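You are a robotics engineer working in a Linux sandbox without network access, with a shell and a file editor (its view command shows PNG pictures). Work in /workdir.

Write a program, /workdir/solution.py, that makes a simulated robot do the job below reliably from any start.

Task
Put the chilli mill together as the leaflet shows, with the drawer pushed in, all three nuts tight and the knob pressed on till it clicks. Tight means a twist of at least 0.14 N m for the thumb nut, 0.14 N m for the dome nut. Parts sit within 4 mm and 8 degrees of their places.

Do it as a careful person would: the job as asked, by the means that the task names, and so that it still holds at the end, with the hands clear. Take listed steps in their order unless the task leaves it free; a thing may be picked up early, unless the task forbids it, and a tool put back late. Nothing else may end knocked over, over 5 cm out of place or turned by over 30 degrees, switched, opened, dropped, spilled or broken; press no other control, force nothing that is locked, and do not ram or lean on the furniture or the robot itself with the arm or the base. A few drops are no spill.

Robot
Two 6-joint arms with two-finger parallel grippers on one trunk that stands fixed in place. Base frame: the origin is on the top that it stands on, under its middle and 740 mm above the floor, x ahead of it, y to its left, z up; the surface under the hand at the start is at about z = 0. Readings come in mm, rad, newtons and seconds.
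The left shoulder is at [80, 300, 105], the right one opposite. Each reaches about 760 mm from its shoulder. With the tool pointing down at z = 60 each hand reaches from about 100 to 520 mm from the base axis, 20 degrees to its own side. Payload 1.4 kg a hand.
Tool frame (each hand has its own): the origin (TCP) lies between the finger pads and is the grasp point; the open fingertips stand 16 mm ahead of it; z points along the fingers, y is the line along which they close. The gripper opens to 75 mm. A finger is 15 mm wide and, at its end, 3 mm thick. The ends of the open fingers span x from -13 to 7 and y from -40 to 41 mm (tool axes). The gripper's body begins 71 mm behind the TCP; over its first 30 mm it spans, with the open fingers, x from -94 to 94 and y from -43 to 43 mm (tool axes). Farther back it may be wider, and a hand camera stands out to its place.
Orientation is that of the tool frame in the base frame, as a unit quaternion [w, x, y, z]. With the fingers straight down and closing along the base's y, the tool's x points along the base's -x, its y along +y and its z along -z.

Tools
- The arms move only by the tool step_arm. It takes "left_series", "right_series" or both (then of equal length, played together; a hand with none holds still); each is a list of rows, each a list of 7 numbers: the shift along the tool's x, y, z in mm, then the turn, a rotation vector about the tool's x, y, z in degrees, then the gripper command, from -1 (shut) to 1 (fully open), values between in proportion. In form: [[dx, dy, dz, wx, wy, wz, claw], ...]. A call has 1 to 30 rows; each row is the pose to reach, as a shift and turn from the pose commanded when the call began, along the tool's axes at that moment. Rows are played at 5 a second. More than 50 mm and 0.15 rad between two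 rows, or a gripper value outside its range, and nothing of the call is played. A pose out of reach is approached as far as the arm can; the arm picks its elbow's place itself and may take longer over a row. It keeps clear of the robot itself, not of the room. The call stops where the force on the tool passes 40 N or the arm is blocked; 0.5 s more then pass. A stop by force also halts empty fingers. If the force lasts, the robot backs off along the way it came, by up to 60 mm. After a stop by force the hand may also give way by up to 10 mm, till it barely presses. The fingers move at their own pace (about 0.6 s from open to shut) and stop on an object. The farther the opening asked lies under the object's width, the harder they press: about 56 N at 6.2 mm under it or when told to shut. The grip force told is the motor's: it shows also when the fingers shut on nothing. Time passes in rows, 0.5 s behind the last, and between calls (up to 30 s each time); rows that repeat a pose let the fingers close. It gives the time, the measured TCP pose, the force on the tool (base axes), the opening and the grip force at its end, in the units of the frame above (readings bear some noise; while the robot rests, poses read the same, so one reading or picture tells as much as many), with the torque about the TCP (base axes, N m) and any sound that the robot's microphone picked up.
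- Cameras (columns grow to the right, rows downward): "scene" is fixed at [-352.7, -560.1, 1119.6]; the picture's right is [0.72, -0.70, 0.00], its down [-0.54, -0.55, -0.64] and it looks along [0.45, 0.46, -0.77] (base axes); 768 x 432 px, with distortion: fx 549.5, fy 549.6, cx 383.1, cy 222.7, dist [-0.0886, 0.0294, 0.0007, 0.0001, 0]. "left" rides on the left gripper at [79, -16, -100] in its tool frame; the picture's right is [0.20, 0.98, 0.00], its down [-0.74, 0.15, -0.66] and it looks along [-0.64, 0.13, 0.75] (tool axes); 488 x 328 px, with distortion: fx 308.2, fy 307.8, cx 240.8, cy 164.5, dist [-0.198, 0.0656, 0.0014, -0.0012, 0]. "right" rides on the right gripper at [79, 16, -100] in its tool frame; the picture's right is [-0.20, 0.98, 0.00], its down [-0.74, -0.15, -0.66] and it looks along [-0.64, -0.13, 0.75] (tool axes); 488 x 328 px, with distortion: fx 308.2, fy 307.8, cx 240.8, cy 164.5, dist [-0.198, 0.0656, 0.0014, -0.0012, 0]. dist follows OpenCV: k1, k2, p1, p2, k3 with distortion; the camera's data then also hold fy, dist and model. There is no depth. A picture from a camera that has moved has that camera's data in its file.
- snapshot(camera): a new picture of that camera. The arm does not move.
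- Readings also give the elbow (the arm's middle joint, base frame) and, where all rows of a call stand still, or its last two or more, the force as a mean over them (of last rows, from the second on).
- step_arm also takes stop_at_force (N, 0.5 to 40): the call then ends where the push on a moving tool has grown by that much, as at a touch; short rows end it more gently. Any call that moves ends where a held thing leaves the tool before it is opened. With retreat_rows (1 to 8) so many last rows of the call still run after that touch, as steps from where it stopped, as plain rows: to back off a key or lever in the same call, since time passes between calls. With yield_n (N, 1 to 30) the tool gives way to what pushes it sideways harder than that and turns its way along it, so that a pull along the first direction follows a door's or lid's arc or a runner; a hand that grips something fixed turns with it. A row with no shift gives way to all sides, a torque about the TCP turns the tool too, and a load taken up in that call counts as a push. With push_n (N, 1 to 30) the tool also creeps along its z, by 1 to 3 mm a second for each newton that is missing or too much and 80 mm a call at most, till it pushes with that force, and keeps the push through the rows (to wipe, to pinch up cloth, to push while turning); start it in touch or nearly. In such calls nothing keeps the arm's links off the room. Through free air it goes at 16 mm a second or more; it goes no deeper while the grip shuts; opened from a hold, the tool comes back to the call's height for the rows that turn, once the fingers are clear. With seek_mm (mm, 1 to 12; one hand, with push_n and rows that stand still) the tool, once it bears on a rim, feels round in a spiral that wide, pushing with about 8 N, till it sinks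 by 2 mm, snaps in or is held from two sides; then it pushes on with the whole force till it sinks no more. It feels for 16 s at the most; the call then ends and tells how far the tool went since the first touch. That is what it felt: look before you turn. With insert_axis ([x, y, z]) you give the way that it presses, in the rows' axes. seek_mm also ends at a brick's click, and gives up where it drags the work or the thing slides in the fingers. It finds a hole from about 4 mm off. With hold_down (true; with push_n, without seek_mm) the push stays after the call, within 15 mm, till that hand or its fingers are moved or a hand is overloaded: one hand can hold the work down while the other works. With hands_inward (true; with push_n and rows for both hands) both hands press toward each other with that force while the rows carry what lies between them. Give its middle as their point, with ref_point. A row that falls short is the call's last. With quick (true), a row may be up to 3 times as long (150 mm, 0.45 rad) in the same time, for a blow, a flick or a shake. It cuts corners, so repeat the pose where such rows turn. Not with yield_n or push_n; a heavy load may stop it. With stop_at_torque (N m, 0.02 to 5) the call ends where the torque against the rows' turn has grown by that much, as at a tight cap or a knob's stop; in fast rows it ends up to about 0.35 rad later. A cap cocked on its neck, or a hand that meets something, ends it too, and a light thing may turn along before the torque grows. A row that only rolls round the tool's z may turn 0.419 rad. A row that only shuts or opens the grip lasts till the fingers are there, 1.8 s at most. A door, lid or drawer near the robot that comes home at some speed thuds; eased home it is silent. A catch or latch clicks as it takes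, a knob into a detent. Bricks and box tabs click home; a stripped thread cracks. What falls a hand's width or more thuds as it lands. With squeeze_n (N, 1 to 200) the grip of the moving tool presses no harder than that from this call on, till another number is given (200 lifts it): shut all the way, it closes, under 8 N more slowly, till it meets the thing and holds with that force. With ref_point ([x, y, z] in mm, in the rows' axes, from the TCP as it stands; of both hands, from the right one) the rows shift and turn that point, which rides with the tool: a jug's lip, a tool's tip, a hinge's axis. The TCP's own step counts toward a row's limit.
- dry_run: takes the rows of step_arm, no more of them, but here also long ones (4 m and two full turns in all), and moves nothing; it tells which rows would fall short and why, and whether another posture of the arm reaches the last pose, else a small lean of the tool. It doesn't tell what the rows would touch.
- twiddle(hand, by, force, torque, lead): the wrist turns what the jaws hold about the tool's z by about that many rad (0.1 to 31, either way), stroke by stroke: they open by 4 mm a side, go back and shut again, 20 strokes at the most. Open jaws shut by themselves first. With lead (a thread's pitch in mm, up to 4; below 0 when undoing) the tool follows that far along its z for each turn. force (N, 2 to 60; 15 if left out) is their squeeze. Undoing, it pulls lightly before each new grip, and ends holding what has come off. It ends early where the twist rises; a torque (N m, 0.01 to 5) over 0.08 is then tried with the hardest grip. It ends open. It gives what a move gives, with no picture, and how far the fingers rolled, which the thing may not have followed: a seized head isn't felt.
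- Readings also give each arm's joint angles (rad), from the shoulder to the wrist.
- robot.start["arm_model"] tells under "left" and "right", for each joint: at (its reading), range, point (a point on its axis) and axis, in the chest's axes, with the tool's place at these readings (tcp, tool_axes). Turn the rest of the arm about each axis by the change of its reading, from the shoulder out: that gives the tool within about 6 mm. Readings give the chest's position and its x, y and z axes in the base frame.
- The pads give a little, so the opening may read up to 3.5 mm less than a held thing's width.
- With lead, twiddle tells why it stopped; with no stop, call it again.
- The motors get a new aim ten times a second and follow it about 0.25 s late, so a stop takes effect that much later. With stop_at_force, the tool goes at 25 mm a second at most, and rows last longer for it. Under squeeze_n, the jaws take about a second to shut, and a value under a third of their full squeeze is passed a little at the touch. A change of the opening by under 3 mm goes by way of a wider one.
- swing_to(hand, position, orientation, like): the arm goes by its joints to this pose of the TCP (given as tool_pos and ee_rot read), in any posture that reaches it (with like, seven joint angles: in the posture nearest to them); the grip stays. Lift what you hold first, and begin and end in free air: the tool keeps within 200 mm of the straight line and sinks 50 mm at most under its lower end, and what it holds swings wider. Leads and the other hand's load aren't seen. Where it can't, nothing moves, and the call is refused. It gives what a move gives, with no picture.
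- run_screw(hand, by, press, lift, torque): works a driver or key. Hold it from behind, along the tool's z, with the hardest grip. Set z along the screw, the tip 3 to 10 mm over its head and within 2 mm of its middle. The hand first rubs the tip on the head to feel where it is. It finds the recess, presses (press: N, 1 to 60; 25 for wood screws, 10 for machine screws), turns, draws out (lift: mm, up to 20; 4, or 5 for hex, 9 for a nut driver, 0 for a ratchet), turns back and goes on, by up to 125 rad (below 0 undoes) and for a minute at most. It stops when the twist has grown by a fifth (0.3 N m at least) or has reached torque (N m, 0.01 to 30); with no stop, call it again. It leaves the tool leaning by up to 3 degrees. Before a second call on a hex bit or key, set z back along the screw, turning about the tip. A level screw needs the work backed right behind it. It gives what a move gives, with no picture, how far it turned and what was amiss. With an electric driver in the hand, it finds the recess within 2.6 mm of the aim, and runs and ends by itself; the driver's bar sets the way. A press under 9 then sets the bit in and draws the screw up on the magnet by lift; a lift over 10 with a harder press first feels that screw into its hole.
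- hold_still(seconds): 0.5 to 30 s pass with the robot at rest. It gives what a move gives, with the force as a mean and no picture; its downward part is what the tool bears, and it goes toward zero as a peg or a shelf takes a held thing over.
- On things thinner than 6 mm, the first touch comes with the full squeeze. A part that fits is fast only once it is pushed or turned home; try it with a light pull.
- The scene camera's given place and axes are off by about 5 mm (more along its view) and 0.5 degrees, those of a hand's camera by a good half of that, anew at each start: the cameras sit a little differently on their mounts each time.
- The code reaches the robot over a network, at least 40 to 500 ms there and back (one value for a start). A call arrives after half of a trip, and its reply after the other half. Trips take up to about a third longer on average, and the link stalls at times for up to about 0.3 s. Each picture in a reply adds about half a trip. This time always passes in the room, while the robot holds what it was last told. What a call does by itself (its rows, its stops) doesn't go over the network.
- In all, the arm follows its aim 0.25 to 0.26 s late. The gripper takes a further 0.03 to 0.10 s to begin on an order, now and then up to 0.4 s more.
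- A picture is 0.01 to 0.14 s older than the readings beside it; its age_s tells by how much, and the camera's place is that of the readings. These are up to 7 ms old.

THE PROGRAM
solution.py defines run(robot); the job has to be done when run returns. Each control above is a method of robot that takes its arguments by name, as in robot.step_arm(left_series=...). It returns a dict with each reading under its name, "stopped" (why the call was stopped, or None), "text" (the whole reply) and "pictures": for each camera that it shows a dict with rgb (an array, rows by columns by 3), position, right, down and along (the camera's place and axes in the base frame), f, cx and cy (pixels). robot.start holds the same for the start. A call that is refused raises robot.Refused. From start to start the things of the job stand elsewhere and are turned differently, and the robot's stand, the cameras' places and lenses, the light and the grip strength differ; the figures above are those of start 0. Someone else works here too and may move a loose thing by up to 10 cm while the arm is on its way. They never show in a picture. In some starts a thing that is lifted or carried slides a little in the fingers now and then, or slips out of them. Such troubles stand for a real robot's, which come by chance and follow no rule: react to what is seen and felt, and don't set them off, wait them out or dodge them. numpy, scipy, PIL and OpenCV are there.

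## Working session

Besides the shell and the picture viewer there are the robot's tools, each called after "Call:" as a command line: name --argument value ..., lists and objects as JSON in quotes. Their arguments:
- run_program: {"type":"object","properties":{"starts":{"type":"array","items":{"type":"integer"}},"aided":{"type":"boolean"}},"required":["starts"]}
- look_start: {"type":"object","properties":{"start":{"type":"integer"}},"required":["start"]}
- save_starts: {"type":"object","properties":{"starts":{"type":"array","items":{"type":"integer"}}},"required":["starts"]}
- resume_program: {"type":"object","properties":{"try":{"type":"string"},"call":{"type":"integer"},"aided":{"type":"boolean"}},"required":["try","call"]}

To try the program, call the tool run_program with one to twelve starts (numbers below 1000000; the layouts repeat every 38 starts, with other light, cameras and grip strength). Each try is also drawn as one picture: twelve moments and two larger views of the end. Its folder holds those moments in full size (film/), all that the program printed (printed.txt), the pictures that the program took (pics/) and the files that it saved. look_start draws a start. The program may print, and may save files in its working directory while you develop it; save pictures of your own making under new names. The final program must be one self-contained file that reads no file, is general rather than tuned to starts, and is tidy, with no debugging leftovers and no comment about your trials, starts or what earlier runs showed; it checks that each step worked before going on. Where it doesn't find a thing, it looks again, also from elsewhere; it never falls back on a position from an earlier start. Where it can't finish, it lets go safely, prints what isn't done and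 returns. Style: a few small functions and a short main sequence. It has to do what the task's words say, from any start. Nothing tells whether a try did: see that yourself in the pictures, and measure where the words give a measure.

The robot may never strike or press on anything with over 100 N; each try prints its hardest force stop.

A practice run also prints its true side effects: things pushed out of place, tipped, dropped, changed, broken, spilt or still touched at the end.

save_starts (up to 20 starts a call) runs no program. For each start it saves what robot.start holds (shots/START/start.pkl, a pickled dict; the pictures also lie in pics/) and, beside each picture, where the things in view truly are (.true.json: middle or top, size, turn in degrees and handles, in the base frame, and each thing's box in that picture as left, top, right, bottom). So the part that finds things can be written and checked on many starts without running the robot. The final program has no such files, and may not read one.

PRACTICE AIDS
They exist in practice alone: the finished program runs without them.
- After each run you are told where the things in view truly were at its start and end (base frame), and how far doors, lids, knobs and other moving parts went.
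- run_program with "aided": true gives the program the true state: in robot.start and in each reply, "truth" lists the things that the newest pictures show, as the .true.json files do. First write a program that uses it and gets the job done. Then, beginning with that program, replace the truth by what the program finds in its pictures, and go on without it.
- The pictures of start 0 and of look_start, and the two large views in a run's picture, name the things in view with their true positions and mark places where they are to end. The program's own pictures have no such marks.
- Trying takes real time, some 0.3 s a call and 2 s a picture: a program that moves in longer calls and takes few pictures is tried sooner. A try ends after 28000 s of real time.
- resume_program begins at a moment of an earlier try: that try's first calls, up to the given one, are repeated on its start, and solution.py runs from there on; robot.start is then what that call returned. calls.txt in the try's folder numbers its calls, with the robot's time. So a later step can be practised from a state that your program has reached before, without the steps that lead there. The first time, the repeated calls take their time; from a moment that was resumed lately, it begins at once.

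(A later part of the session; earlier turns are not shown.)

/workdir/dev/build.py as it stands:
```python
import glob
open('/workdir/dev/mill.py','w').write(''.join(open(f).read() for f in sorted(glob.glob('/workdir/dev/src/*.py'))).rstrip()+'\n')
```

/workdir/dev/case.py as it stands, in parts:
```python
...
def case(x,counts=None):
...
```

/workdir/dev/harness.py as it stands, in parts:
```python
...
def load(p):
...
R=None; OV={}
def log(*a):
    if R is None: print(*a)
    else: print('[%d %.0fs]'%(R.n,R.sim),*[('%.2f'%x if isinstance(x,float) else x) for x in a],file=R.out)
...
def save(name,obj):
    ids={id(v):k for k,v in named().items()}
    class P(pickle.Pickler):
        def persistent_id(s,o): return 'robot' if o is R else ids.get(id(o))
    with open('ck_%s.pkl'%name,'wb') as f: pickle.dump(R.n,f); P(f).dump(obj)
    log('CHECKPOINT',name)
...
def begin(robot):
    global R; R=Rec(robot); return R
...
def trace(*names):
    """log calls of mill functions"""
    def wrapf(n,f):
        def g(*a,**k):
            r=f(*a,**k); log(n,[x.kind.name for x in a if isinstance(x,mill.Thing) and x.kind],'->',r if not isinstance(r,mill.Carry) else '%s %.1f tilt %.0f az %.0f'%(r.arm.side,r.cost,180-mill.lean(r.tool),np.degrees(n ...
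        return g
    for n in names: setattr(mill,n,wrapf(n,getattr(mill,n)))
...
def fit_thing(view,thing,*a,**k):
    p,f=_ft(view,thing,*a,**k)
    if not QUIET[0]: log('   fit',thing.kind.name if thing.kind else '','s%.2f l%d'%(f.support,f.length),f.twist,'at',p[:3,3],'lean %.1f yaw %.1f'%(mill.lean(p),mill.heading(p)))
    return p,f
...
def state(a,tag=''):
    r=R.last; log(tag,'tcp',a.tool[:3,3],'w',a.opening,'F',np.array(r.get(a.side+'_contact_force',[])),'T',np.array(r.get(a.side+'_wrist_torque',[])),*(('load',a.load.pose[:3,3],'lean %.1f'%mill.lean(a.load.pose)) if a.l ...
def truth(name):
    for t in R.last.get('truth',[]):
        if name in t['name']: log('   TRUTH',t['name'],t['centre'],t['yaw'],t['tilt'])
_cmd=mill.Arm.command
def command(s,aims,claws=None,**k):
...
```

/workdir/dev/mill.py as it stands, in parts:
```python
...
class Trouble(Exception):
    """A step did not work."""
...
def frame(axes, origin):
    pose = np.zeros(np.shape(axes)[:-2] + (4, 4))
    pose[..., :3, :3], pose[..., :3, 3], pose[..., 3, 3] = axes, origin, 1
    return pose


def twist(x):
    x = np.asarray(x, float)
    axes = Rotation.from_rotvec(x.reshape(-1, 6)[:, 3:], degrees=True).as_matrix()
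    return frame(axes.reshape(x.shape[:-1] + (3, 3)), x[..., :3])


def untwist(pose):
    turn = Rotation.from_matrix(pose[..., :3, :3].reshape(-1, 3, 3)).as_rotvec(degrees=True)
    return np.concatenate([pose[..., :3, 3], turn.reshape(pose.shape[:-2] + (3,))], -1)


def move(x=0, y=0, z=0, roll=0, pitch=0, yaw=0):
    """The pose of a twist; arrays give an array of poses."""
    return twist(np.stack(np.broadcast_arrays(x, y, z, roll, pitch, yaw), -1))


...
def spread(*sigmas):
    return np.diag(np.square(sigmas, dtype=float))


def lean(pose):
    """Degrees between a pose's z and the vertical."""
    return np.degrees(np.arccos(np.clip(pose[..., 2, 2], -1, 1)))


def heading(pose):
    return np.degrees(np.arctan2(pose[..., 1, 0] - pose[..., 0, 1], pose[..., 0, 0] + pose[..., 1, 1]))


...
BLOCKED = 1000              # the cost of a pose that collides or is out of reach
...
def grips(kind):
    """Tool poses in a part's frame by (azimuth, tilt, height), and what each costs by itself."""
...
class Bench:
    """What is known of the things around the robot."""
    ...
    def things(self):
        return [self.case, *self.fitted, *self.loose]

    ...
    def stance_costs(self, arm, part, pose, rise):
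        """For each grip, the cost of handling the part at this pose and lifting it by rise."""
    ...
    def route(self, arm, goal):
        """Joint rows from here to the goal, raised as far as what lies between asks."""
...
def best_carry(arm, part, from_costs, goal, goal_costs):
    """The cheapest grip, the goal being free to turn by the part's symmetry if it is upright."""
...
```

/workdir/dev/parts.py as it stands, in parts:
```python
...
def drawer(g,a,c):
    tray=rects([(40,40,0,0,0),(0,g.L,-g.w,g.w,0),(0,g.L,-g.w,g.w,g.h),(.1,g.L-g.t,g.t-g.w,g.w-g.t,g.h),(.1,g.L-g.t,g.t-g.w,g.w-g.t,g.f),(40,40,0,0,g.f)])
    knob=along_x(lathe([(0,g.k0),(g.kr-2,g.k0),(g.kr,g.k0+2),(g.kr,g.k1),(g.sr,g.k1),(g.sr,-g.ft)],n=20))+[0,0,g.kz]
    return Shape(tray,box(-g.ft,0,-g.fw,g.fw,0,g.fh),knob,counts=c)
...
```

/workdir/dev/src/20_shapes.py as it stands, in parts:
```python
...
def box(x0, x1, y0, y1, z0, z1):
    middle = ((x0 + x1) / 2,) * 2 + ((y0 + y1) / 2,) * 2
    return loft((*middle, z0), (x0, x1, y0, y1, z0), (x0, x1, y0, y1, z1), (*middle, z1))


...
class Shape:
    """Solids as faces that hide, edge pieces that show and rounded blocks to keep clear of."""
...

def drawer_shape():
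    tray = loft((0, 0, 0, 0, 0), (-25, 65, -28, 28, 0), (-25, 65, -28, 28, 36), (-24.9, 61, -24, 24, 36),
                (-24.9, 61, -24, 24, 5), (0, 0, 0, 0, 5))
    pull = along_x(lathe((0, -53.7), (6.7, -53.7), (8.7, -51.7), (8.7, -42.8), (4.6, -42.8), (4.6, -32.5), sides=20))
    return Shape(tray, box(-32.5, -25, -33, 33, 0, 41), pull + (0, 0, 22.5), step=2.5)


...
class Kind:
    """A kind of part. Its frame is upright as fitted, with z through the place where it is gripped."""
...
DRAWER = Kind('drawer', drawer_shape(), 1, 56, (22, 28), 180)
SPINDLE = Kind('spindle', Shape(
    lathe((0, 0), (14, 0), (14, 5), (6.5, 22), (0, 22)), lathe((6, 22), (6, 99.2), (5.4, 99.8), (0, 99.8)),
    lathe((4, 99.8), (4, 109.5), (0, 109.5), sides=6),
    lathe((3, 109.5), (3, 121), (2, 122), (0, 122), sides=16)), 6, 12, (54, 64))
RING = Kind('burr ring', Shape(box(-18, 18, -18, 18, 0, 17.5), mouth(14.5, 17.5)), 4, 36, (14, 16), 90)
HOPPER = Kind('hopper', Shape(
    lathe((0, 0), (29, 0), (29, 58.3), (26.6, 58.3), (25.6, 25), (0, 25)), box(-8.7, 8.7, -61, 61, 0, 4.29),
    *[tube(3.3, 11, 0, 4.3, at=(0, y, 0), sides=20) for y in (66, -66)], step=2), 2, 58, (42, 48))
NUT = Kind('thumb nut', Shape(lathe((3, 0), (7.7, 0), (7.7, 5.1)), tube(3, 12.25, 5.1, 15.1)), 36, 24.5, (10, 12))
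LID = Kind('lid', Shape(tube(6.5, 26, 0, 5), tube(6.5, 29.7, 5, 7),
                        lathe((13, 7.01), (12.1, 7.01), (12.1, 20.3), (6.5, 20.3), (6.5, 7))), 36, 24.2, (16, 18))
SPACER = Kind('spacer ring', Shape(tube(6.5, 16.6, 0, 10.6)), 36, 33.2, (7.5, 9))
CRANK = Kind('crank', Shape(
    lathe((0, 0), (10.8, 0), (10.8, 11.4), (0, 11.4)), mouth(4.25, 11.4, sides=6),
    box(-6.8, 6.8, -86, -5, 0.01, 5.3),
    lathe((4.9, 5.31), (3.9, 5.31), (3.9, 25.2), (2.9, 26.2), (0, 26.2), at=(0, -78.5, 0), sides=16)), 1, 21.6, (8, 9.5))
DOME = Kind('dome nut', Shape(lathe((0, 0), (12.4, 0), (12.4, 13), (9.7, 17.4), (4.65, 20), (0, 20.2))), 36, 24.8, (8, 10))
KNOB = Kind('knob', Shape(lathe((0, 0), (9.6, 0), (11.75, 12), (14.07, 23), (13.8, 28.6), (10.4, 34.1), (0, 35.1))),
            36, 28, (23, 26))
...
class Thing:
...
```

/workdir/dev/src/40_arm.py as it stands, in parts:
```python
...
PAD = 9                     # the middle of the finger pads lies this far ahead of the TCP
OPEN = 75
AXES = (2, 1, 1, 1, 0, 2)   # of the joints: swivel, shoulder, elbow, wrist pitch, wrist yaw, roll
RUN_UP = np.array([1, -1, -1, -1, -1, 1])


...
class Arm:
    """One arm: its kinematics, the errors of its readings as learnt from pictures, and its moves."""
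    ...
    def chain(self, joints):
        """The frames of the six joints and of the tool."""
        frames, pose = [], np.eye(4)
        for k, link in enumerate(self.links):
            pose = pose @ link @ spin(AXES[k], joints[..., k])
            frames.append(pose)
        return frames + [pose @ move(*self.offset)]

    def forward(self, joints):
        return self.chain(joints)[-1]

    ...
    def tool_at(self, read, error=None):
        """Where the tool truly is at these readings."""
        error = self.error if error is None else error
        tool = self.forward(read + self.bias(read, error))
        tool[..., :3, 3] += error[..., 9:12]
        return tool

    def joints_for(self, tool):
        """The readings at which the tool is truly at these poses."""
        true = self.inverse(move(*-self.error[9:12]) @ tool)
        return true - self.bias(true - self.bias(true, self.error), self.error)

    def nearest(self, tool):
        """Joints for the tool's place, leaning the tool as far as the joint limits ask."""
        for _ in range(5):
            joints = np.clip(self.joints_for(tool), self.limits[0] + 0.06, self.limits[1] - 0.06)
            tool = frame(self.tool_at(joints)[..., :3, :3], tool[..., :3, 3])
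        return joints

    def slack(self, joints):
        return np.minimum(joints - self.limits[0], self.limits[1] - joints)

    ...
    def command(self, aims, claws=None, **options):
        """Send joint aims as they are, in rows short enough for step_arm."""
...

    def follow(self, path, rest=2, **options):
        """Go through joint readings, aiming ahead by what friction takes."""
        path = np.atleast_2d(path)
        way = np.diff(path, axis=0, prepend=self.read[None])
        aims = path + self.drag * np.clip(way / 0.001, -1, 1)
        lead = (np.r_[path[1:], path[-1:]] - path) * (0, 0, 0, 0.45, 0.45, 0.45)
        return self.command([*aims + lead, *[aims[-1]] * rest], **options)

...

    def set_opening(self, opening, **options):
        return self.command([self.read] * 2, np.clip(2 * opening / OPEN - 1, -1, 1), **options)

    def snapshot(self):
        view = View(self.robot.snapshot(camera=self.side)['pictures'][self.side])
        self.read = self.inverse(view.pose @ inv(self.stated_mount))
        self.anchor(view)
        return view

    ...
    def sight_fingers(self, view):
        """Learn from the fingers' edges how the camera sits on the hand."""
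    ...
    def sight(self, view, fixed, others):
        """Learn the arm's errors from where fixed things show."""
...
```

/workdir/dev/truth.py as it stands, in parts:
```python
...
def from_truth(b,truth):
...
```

View /tmp/a.png

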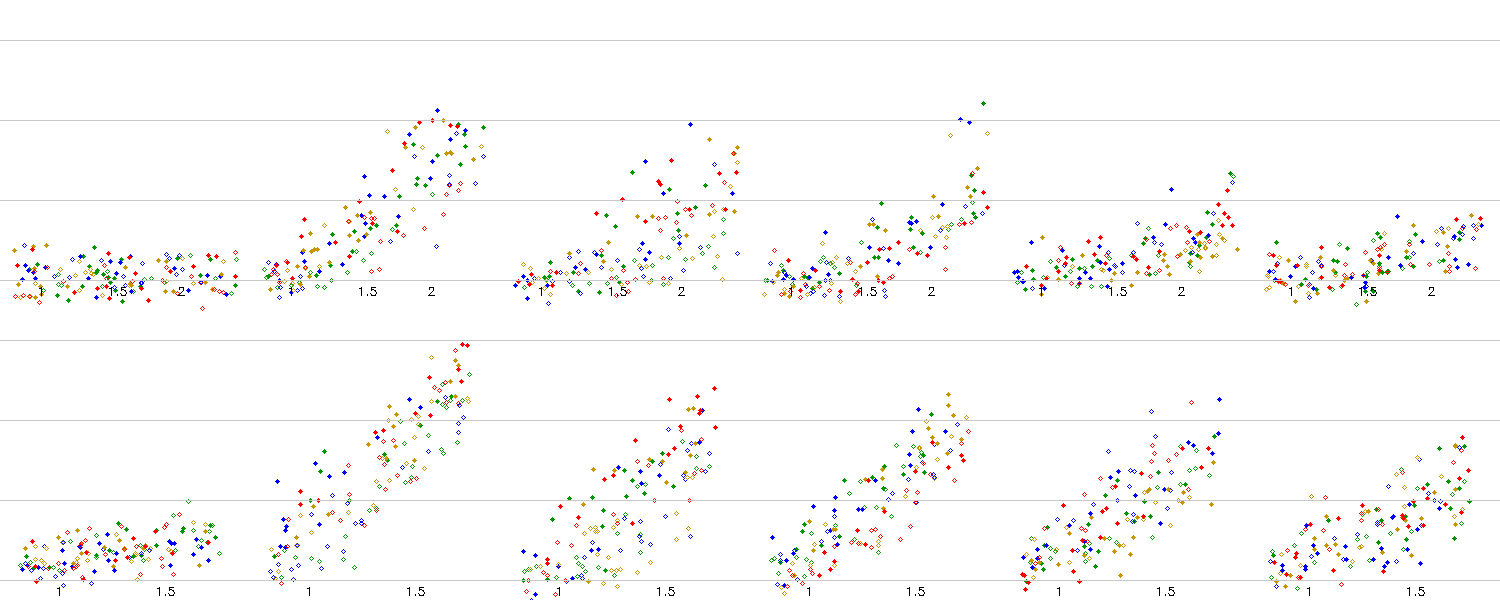

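```bash
cd /workdir; python - <<'E'
import cv2,numpy as np,glob
ims=[]
for s in range(0,38,2):
    for c in ('left','right'):
        im=cv2.imread(f'shots/{s}/pics/000_{c}.png')[::-1,::-1]; im=cv2.resize(im,(266,179),interpolation=cv2.INTER_AREA).copy(); cv2.putText(im,str(s),(3,14),0,.5,(0,255,255),1); ims.append(im)
ims=ims[:36]
cv2.imwrite('/tmp/a.png',np.vstack([np.hstack(ims[i:i+6]) for i in range(0,36,6)]))
E
```

```text
(no output)
```

View /tmp/a.png

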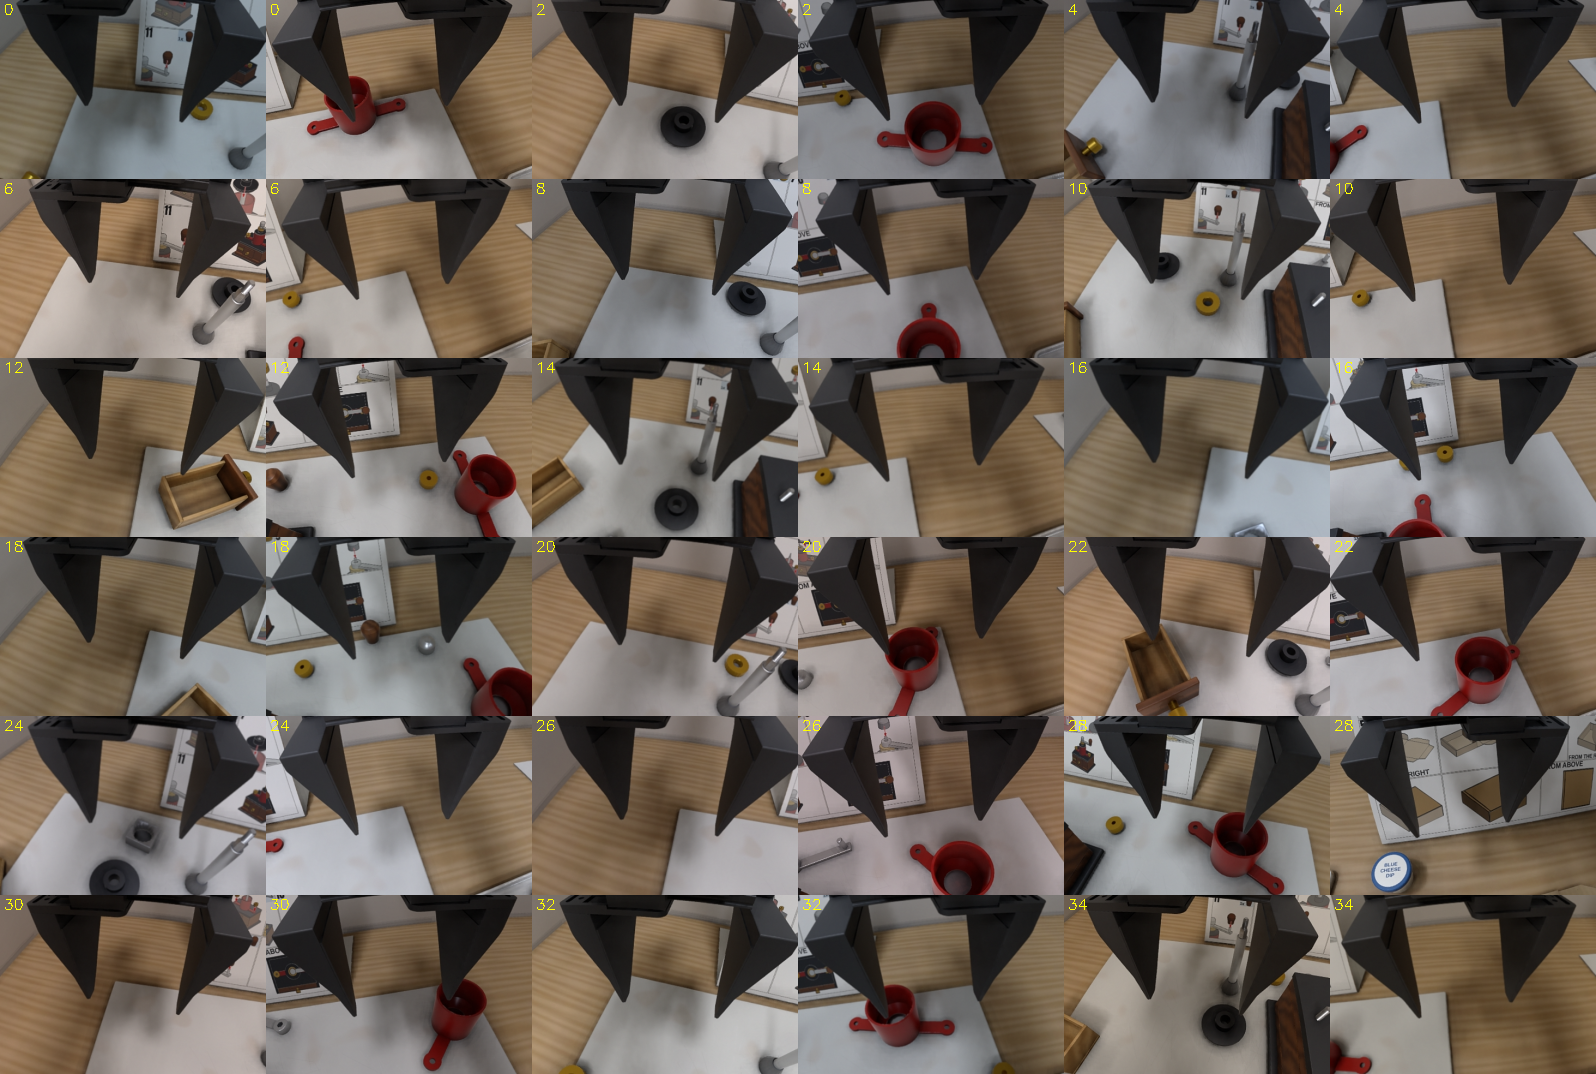

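```bash
cd /workdir; python - <<'E'
p='dev/src/40_arm.py'; s=open(p).read()
s=s.replace("RUN_UP = np.array([1, -1, -1, -1, -1, 1])\n","STIFFNESS = np.array([80, 80, 80, 10, 10, 10])     # of the joints, N m per rad\nSHAKE = np.outer([1.6, 0, -1.5, 0, 1.35, 0, -1.25, 0, 1.15, 0, -1.05, 0], (1, 1, -1, 1, 1, 1))\n")
a=s.index("    def nearest(self, tool):"); b=s.index("    def slack")
s=s[:a]+'''    def nearest(self, tool, point=(0, 0, 0)):
        """Joints for tool poses, leaning the tool about a point of it as far as the joint limits ask."""
        place = (tool @ move(*point))[..., :3, 3]
        for _ in range(6):
            joints = np.clip(self.joints_for(tool), self.limits[0] + 0.05, self.limits[1] - 0.05)
            axes = self.tool_at(joints)[..., :3, :3]
            tool = frame(axes, place - axes @ point)
        return joints

'''+s[b:]
a=s.index("    def follow("); b=s.index("    def set_opening")
s=s[:a]+'''    def ahead(self, path):
        """The aims that take the joints along a path in spite of friction, lag and sag."""
        way = np.diff(path, axis=0, prepend=self.read[None])
        lag = np.diff(path, axis=0, append=path[-1:]) * (0, 0, 0, 0.45, 0.45, 0.45)
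        return path + self.drag * np.clip(way / 0.001, -1, 1) + lag + self.trim

    def follow(self, path, rest=2, **options):
        aims = self.ahead(np.atleast_2d(path))
        return self.command([*aims, *[aims[-1]] * rest], **options)

    def line(self, goal, speed=100):
        """Joints for rows along a straight line to a tool pose, at about that many mm a second."""
        start = self.tool
        change = untwist(inv(start) @ goal)
        count = int(max(norm(change[:3]), 3 * norm(change[3:])) * 5 / speed) + 1
        return self.nearest(start @ twist(np.outer(np.arange(1, count + 1) / count, change)))

    def settle(self, path, within=1.5, tries=2):
        """Follow a path through free air and shake the friction out at its end."""
        aims = list(self.ahead(path))
        for _ in range(tries):
            self.command(aims + list(path[-1] + self.trim + SHAKE * self.drag))
            aims, miss = [], path[-1] - self.read
            self.trim = np.clip(self.trim + 0.7 * miss, -0.03, 0.03)
            if norm((self.forward(path[-1]) - self.forward(self.read))[:3, 3]) < within:
                break

    def strain(self, joints, point, force):
        """How far the aims must lie beyond these joints to exert a force at a point."""
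        frames = self.chain(joints)
        torques = [np.cross(point - f[:3, 3], force) @ f[:3, axis] for f, axis in zip(frames, AXES)]
        return np.array(torques) / 1000 / STIFFNESS

'''+s[b:]
s=s.replace("return self.command([self.read] * 2, np.clip","return self.command([self.read + self.trim] * 2, np.clip")
open(p,'w').write(s)
p='dev/src/20_shapes.py'; s=open(p).read()
s=s.replace("SPINDLE = Kind(","PULL = Kind('drawer pull', Shape(*(s + (57, 0, 0) for s in drawer_solids())), 1, 0, (21,))\nSPINDLE = Kind(")
s=s.replace("def drawer_shape():","def drawer_solids():").replace("    return Shape(tray, box(-32.5, -25, -33, 33, 0, 41), pull + (0, 0, 22.5), step=2.5)","    return tray, box(-32.5, -25, -33, 33, 0, 41), pull + (0, 0, 22.5)").replace("drawer_shape()","Shape(*drawer_solids(), step=2.5)")
open(p,'w').write(s)
E
cat > dev/src/70_skills.py <<'E'
# ---------------------------------------------------------------- handling

def look(bench, arm):
    """A picture from the hand, its camera placed by the case if that shows."""
    view = arm.snapshot()
    if not arm.load and arm.opening > 25:
        arm.sight_fingers(view)
    arm.sight(view, [bench.case], bench.things()[1:])
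    return view


def travel(bench, arm, tool):
    arm.follow(bench.route(arm, arm.nearest(tool)))


def track(bench, view, part, sigma):
    """Correct a resting part's pose from a picture; tell whether it was seen."""
    prior = spread(sigma, sigma, 2, 1.5, 1.5, 1.5 * sigma)
    pose, fit = fit_thing(view, part, prior, bench.things())
    if fit.support > 0.3:
        part.pose = pose
    return fit.support > 0.3


def regard_load(bench, arm):
    """Correct the grip from a new picture."""
    if abs(arm.opening - arm.load.kind.width) > 6:
        raise Trouble('the %s is not in the fingers' % arm.load.kind.name)
    view = look(bench, arm)
    for slide in (1, 3):
        prior = spread(2.5 * slide, 0.4, 2.5 * slide, 0.5, 4 * slide, 0.5)
        prior[3:, 3:] += 9 * np.outer(arm.grip[:3, 2], arm.grip[:3, 2])
        pose, fit = fit_thing(view, arm.load, prior, bench.things(), arm.tool @ move(z=PAD))
        if fit.support > 0.33:
            arm.load.pose, arm.grip = pose, inv(arm.tool) @ pose
            return
    raise Trouble('the %s does not show in the fingers' % arm.load.kind.name)


def plan(bench, part, goal, rise):
    return min((best_carry(arm, part, bench.stance_costs(arm, part, part.pose, 30),
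                           goal, bench.stance_costs(arm, part, goal, rise)) for arm in bench.arms),
               key=lambda carry: carry.cost)


def take(bench, part, carry):
    arm = carry.arm
    for _ in range(3):
        arm.settle(arm.line(part.pose @ carry.tool), tries=1)
        track(bench, look(bench, arm), part, 2)
        off = untwist(inv(part.pose @ carry.tool) @ arm.tool)
        if norm(off[:3]) < 2.5:
            break
    arm.set_opening(0, squeeze_n=200)
    arm.load, arm.grip = part, inv(carry.tool @ twist(off * (1, 0, 1, 0, 1, 0)))
    arm.follow(arm.line(move(z=30) @ arm.tool))
    regard_load(bench, arm)


def align(bench, arm, pose, within, tries=3):
    """Bring the load to a pose in the air, by sight."""
    for _ in range(tries):
        arm.settle(arm.line(pose @ inv(arm.grip), 70), tries=1)
        regard_load(bench, arm)
        if norm((arm.load.pose - pose)[:3, 3] * (1, 1, 0.4)) < within:
            return True
    return False


def steer(arm, poses, **options):
    """Take the load through poses, whatever it touches."""
    return arm.follow(arm.nearest(poses @ inv(arm.grip), arm.grip[:3, 3]), **options)


def let_go(bench, arm, gap=7):
    part, arm.load = arm.load, None
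    arm.trim = np.zeros(6)
    arm.set_opening(part.kind.width + 2 * gap)
    arm.follow(arm.line(move(z=5) @ arm.tool @ move(z=-35)))


# ---------------------------------------------------------------- fitting

@dataclass
class Gate:
    """A height over its seat at which a part may catch, and how it is wobbled to get past."""
    height: float
    radius: float = 0
    tilt: float = 0
    turn: float = 0
    depth: float = 6        # how far it can go on below


def wobble(gate, above, vigour):
    """Poses over the seat that come down on a gate and circle there, low side first."""
    fall = np.arange(above, 2, -3)[1:]
    row = np.arange(-len(fall), 30)
    angle = row * np.pi / (5 if gate.tilt else 3)
    swell = np.interp(row, (2, 6, 20, 28), (0, 0.6, 1, 0)) * vigour
    tilt = gate.tilt * np.interp(row, (2, 5, 18, 27), (0, 1, 1, 0))
    z = np.r_[fall, np.interp(range(30), (0, 4, 22, 29), (1, -3.5, -4, -gate.depth - 1))]
    return move(gate.radius * swell * np.cos(angle), gate.radius * swell * np.sin(angle), gate.height + z,
                -tilt * np.sin(angle), tilt * np.cos(angle), gate.turn * swell * np.sin(row * np.pi / 7))


def work_down(bench, arm, seat, gates, hover):
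    """Lower the load onto its seat through one gate after the other."""
    def height():
        return (inv(seat) @ arm.load.pose)[2, 3]

    for gate in gates:
        if not gate.radius:
            align(bench, arm, seat @ move(z=gate.height + 6), 2)
            continue
        for attempt in range(6):
            if height() < gate.height - 3:
                break
            if attempt or gate is gates[0] or height() > gate.height + 12:
                align(bench, arm, seat @ move(z=gate.height + (hover if gate is gates[0] else 4)), 1)
            steer(arm, seat @ wobble(gate, height() - gate.height, 1 + 0.2 * attempt))
            regard_load(bench, arm)
        else:
            raise Trouble('the %s does not go down' % arm.load.kind.name)


def slide_in(bench, arm, seat):
    """Set the drawer's rear end on the ledge and work it into the case."""
    rear = move(65)
    mouth_ = -54.8 + 30 - 65
    for attempt in range(4):
        align(bench, arm, seat @ move(mouth_ - 10, 0, 5) @ rear @ move(pitch=3) @ inv(rear), 1)
        row = np.arange(30)
        x = np.interp(row, (0, 4, 18, 29), (-10, -6, 8, 26))
        y = np.interp(row, (4, 10, 20, 29), (0, 3.5, 3.5, 0)) * np.sin(row * np.pi / 3)
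        z = np.interp(row, (0, 4, 18, 29), (3, -2, -2, 0.5))
        steer(arm, seat @ move(mouth_ + x, y, z) @ rear @ move(pitch=np.interp(row, (14, 22), (3, 0))) @ inv(rear))
        regard_load(bench, arm)
        if (inv(seat) @ arm.load.pose)[0, 3] > mouth_ + 15:
            return
    raise Trouble('the drawer does not go in')


def push_home(bench, drawer, seat):
    """Push the drawer in by its pull with shut fingers."""
    start, end = (pose @ move(-57) for pose in (drawer.pose @ move(-10), seat @ move(4)))
    bench.loose.remove(drawer)
    pull = Thing(PULL.shape, start, PULL)
    carry = min((best_carry(arm, pull, bench.stance_costs(arm, pull, start, 40), end, bench.stance_costs(arm, pull, end, 0))
                 for arm in bench.arms), key=lambda carry: carry.cost)
    bench.loose.append(drawer)
    arm = carry.arm
    arm.set_opening(0)
    travel(bench, arm, move(z=30) @ start @ carry.tool)
    look(bench, arm)
    arm.settle(arm.line(start @ carry.tool))
    arm.follow(arm.line(end @ move(4) @ carry.tool, 25))
    arm.follow(arm.line(move(z=10) @ end @ move(-20) @ carry.tool))
    drawer.pose = seat
    track(bench, look(bench, arm), drawer, 3)
    return arm


def best_stroke(bench, arm, nut, pose):
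    """The cost and the tool poses, in the nut's frame, of the longest clockwise turn that the arm has room for."""
    tools, own = grips(nut.kind)
    costs = bench.stance_costs(arm, nut, pose, 0) + own / 2
    worst, options = costs, []
    for steps in range(1, 16):
        worst = np.maximum(worst, np.roll(costs, steps, 0))
        index = np.unravel_index(worst.argmin(), worst.shape)
        options.append((worst.min() + 20 / steps, move(yaw=-np.linspace(0, 10 * steps, int(1.4 * steps) + 2)) @ tools[index]))
    return min(options, key=lambda option: option[0])


def stroke(arm, pose, tools, width, squeeze):
    """Open, swing back, grip and turn."""
    turn = arm.nearest(pose @ tools)
    back = turn[np.argmin(norm(turn - arm.read, axis=1))::-1]
    loose = 2 * (width + 9) / OPEN - 1
    aims = arm.ahead(np.concatenate([[arm.read] * 2, back, [turn[0]] * 5, turn[1:]]))
    claws = np.where(np.arange(len(aims)) < len(back) + 2, loose, -1)
    return arm.command(aims, claws, squeeze_n=squeeze)


def press(arm, force):
    """Press the load straight down with a force, then ease off."""
    here = arm.read
    strain = arm.strain(here, arm.load.pose[:3, 3], (0, 0, -force))
    reply = arm.command(here + arm.trim + np.outer([0.3, 0.6, 0.8, 1, 1], strain + arm.drag * np.clip(strain / 0.01, -1, 1)))
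    arm.command([(arm.aim + arm.read) / 2, arm.read + arm.trim])
    return reply


E
cat > dev/exp.py <<'E'
import harness as H; from harness import log,state
H.trace('plan','align')
from truth import *
def calib(b):
    C=b.case.pose
    for a,sg in zip(b.arms,(1,-1)):
        for p,az,t in (((0,90,170),-30,25),((40,110,170),-80,15)):
            a.follow(b.route(a,a.nearest(C@move(p[0],sg*p[1],p[2],yaw=az*sg)@move(pitch=180-t)))); look(b,a)
        park(b,a)
def park(b,a):
    q=a.nearest(move(260,a.base[1]*1.25,260)@move(pitch=150))
    if abs(q-a.read).max()>.2: a.follow(b.route(a,q),0)
def only(b,a):
    for o in b.arms:
        if o is not a: park(b,o)
def refresh(b,part):
    class B: clutter=[]
    t=B(); r=H.R.snapshot(camera='scene'); from_truth(t,r['truth'])
    c=[p for p in t.loose if p.kind is part.kind]
    if c:
        p=min(c,key=lambda p:norm(p.middle-part.middle)); d=norm(p.middle-part.middle)
        if 10<d<110: log('MOVED',d); part.pose=p.pose; return True
def get(b,kind,goal,rise):
    for _ in range(3):
        c,part=min(((plan(b,p,goal,rise),p) for p in b.loose if p.kind is kind),key=lambda x:x[0].cost)
        if c.cost>=BLOCKED: raise Trouble('no plan')
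        a=c.arm; only(b,a); a.set_opening(part.kind.width+26); travel(b,a,move(z=15)@part.pose@c.tool@move(z=-40))
        if not track(b,look(b,a),part,5):
            park(b,a)
            if refresh(b,part): continue
        take(b,part,c); state(a,'taken'); return part,c,a
    raise Trouble('not taken')
def done(b,a,part,name):
    let_go(b,a); track(b,look(b,a),part,2); H.truth(part.kind.name.split()[-1]); b.loose.remove(part); b.fitted.append(part); log('DONE',name,untwist(inv(b.case.pose)@part.pose)); H.save(name,b)
E
python - <<'E'
p='/workdir/dev/harness.py'; s=open(p).read()
a=s.index("_cmd=mill.Arm.command"); b=s.index("START=")
s=s[:a]+'''_settle=mill.Arm.settle
def settle(s,path,*a,**k):
    _settle(s,path,*a,**k); log('     settle miss',(s.forward(s.read)-s.forward(path[-1]))[:3,3],((s.read-path[-1])*1000).round(0),'trim',(s.trim*1000).round(0),'slack %.2f'%s.slack(s.read).min())
mill.Arm.settle=settle
'''+s[b:]
open(p,'w').write(s)
E
cd dev; python build.py; cd ..
cat > solution.py <<'E'
import os; os.environ['OPENBLAS_NUM_THREADS']='1'
import sys; sys.path.insert(0,'/workdir/dev')
from exp import *
JOBS={2:'srhlpcko',6:'srhlpcok',8:'srhlpcko',11:'srhlpcok',3:'dhn',29:'dhn',4:'dhn',10:'dsrhn'}
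ST={'s':(SPINDLE,(0,0,66),[Gate(6.3,2.5,6)],12),'r':(RING,(0,0,72.3),[Gate(116),Gate(7.2,2.5,6,depth=7)],5),
'h':(HOPPER,(0,0,79.5),[Gate(109),Gate(18.5,4.5,depth=19)],5),'n':(NUT,(0,66,83.8),[Gate(14.2,3.5)],5),
'l':(LID,(0,0,132.8),[Gate(55,2,depth=18),Gate(33,3,depth=20),Gate(5,3,2,depth=5)],5),'p':(SPACER,(0,0,153.1),[Gate(35,2,depth=18),Gate(12.7,3,depth=13)],5),
'c':(CRANK,(0,0,163.7),[Gate(24.3,3,depth=10),Gate(11.8,2.5,2,10,12)],5),'o':(DOME,(0,0,175.1),[Gate(12.9,3.5)],5),'k':(KNOB,(0,-78.5,169),[Gate(21,3.5,depth=12)],5)}
def run(robot):
    b=Bench(H.begin(robot)); from_truth(b,robot.start['truth'])
    try:
        calib(b)
        for j in JOBS[H.START]:
            try: job(b,j)
            except Trouble as e:
                log('TROUBLE',j,e)
                if any(a.load for a in b.arms): break
    finally: H.end()
def job(b,j):
    C=b.case.pose
    if j=='d':
        seat=C@move(-30,0,22); part,c,a=get(b,DRAWER,seat@move(-64),20)
        travel(b,a,seat@move(-108,0,20)@inv(a.grip)); regard_load(b,a); slide_in(b,a,seat); H.truth('drawer'); let_go(b,a); track(b,look(b,a),part,3); H.truth('drawer')
        a=push_home(b,part,seat); H.truth('drawer'); H.truth('case'); b.loose.remove(part); b.fitted.append(part); log('DONE drawer',untwist(inv(C)@part.pose)); H.save('d',b); return
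    kind,seat,gates,hover=ST[j]; seat=C@move(*seat)
    if j=='k':
        cr=[p for p in b.fitted if p.kind is CRANK][0]; seat=C@move(z=163.7,yaw=heading(cr.pose))@move(0,-78.5,5.3)
    part,c,a=get(b,kind,seat,gates[0].height+hover+8)
    travel(b,a,c.goal@move(z=gates[0].height+hover+12)@inv(a.grip)); regard_load(b,a)
    work_down(b,a,c.goal,gates,hover); state(a,'down'); H.truth(kind.name.split()[-1]); H.truth('spindle')
    if j=='k':
        for F in (5,10,15,20,25,30):
            r=press(a,F); log('press',F,r['left_contact_force'],r['right_contact_force']); regard_load(b,a); H.truth('knob')
            if 'click' in r['text']: break
    if j in 'no':
        H.save(j+'0',b); let_go(b,a); b.loose.remove(part); b.fitted.append(part)
        cost,tools=best_stroke(b,a,part,c.goal); log('stroke',cost,len(tools),'span',heading(tools[0]@inv(tools[-1])),'tilt',180-lean(tools[0]))
        pose=c.goal@move(z=(inv(c.goal)@part.pose)[2,3]); travel(b,a,pose@tools[0]@move(z=-30)); look(b,a); a.settle(a.line(pose@tools[0])); zs=[]
        sq=[12]*40; k=0; tight=False
        while k<len(sq):
            r=stroke(a,pose@move(z=-.5),tools,kind.width,sq[k]); T=np.array(r[a.side+'_wrist_torque'])
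            log('STROKE',k,sq[k],'T',T,'roll T %.2f'%(T@a.tool[:3,2]),'lag',((a.aim-a.read)*1000).round(0),'F',np.array(r[a.side+'_contact_force']),'w',a.opening,r[a.side+'_gripper_force'])
            if k%2==1 or tight:
                p,f=mill.fit_thing(look(b,a),Thing(kind.shape,pose,kind),spread(.5,.5,2,.5,.5,1),[t for t in b.things() if t is not part]); z=(inv(c.goal)@p)[2,3]; zs.append(z)
                if f.support>.3: pose=c.goal@move(z=z); part.pose=pose
                for t in H.R.last['truth']:
                    if kind.name in t['name'] and norm(np.array(t['centre'])-part.middle)<20 or 'spindle' in t['name'] or 'case' in t['name']: log('   TRUTH',t['name'],t['centre'],t['yaw'],t['tilt'])
                if not tight and len(zs)>3 and zs[-1]>zs[-4]-.3 and z<2: tight=True; sq=sq[:k+1]+[8,16,20,25,30,40,200]
            k+=1
        a.load,a.grip=part,inv(a.tool)@part.pose; b.fitted.remove(part); b.loose.append(part)
    done(b,a,part,j)
E
```

```text
(no output)
```

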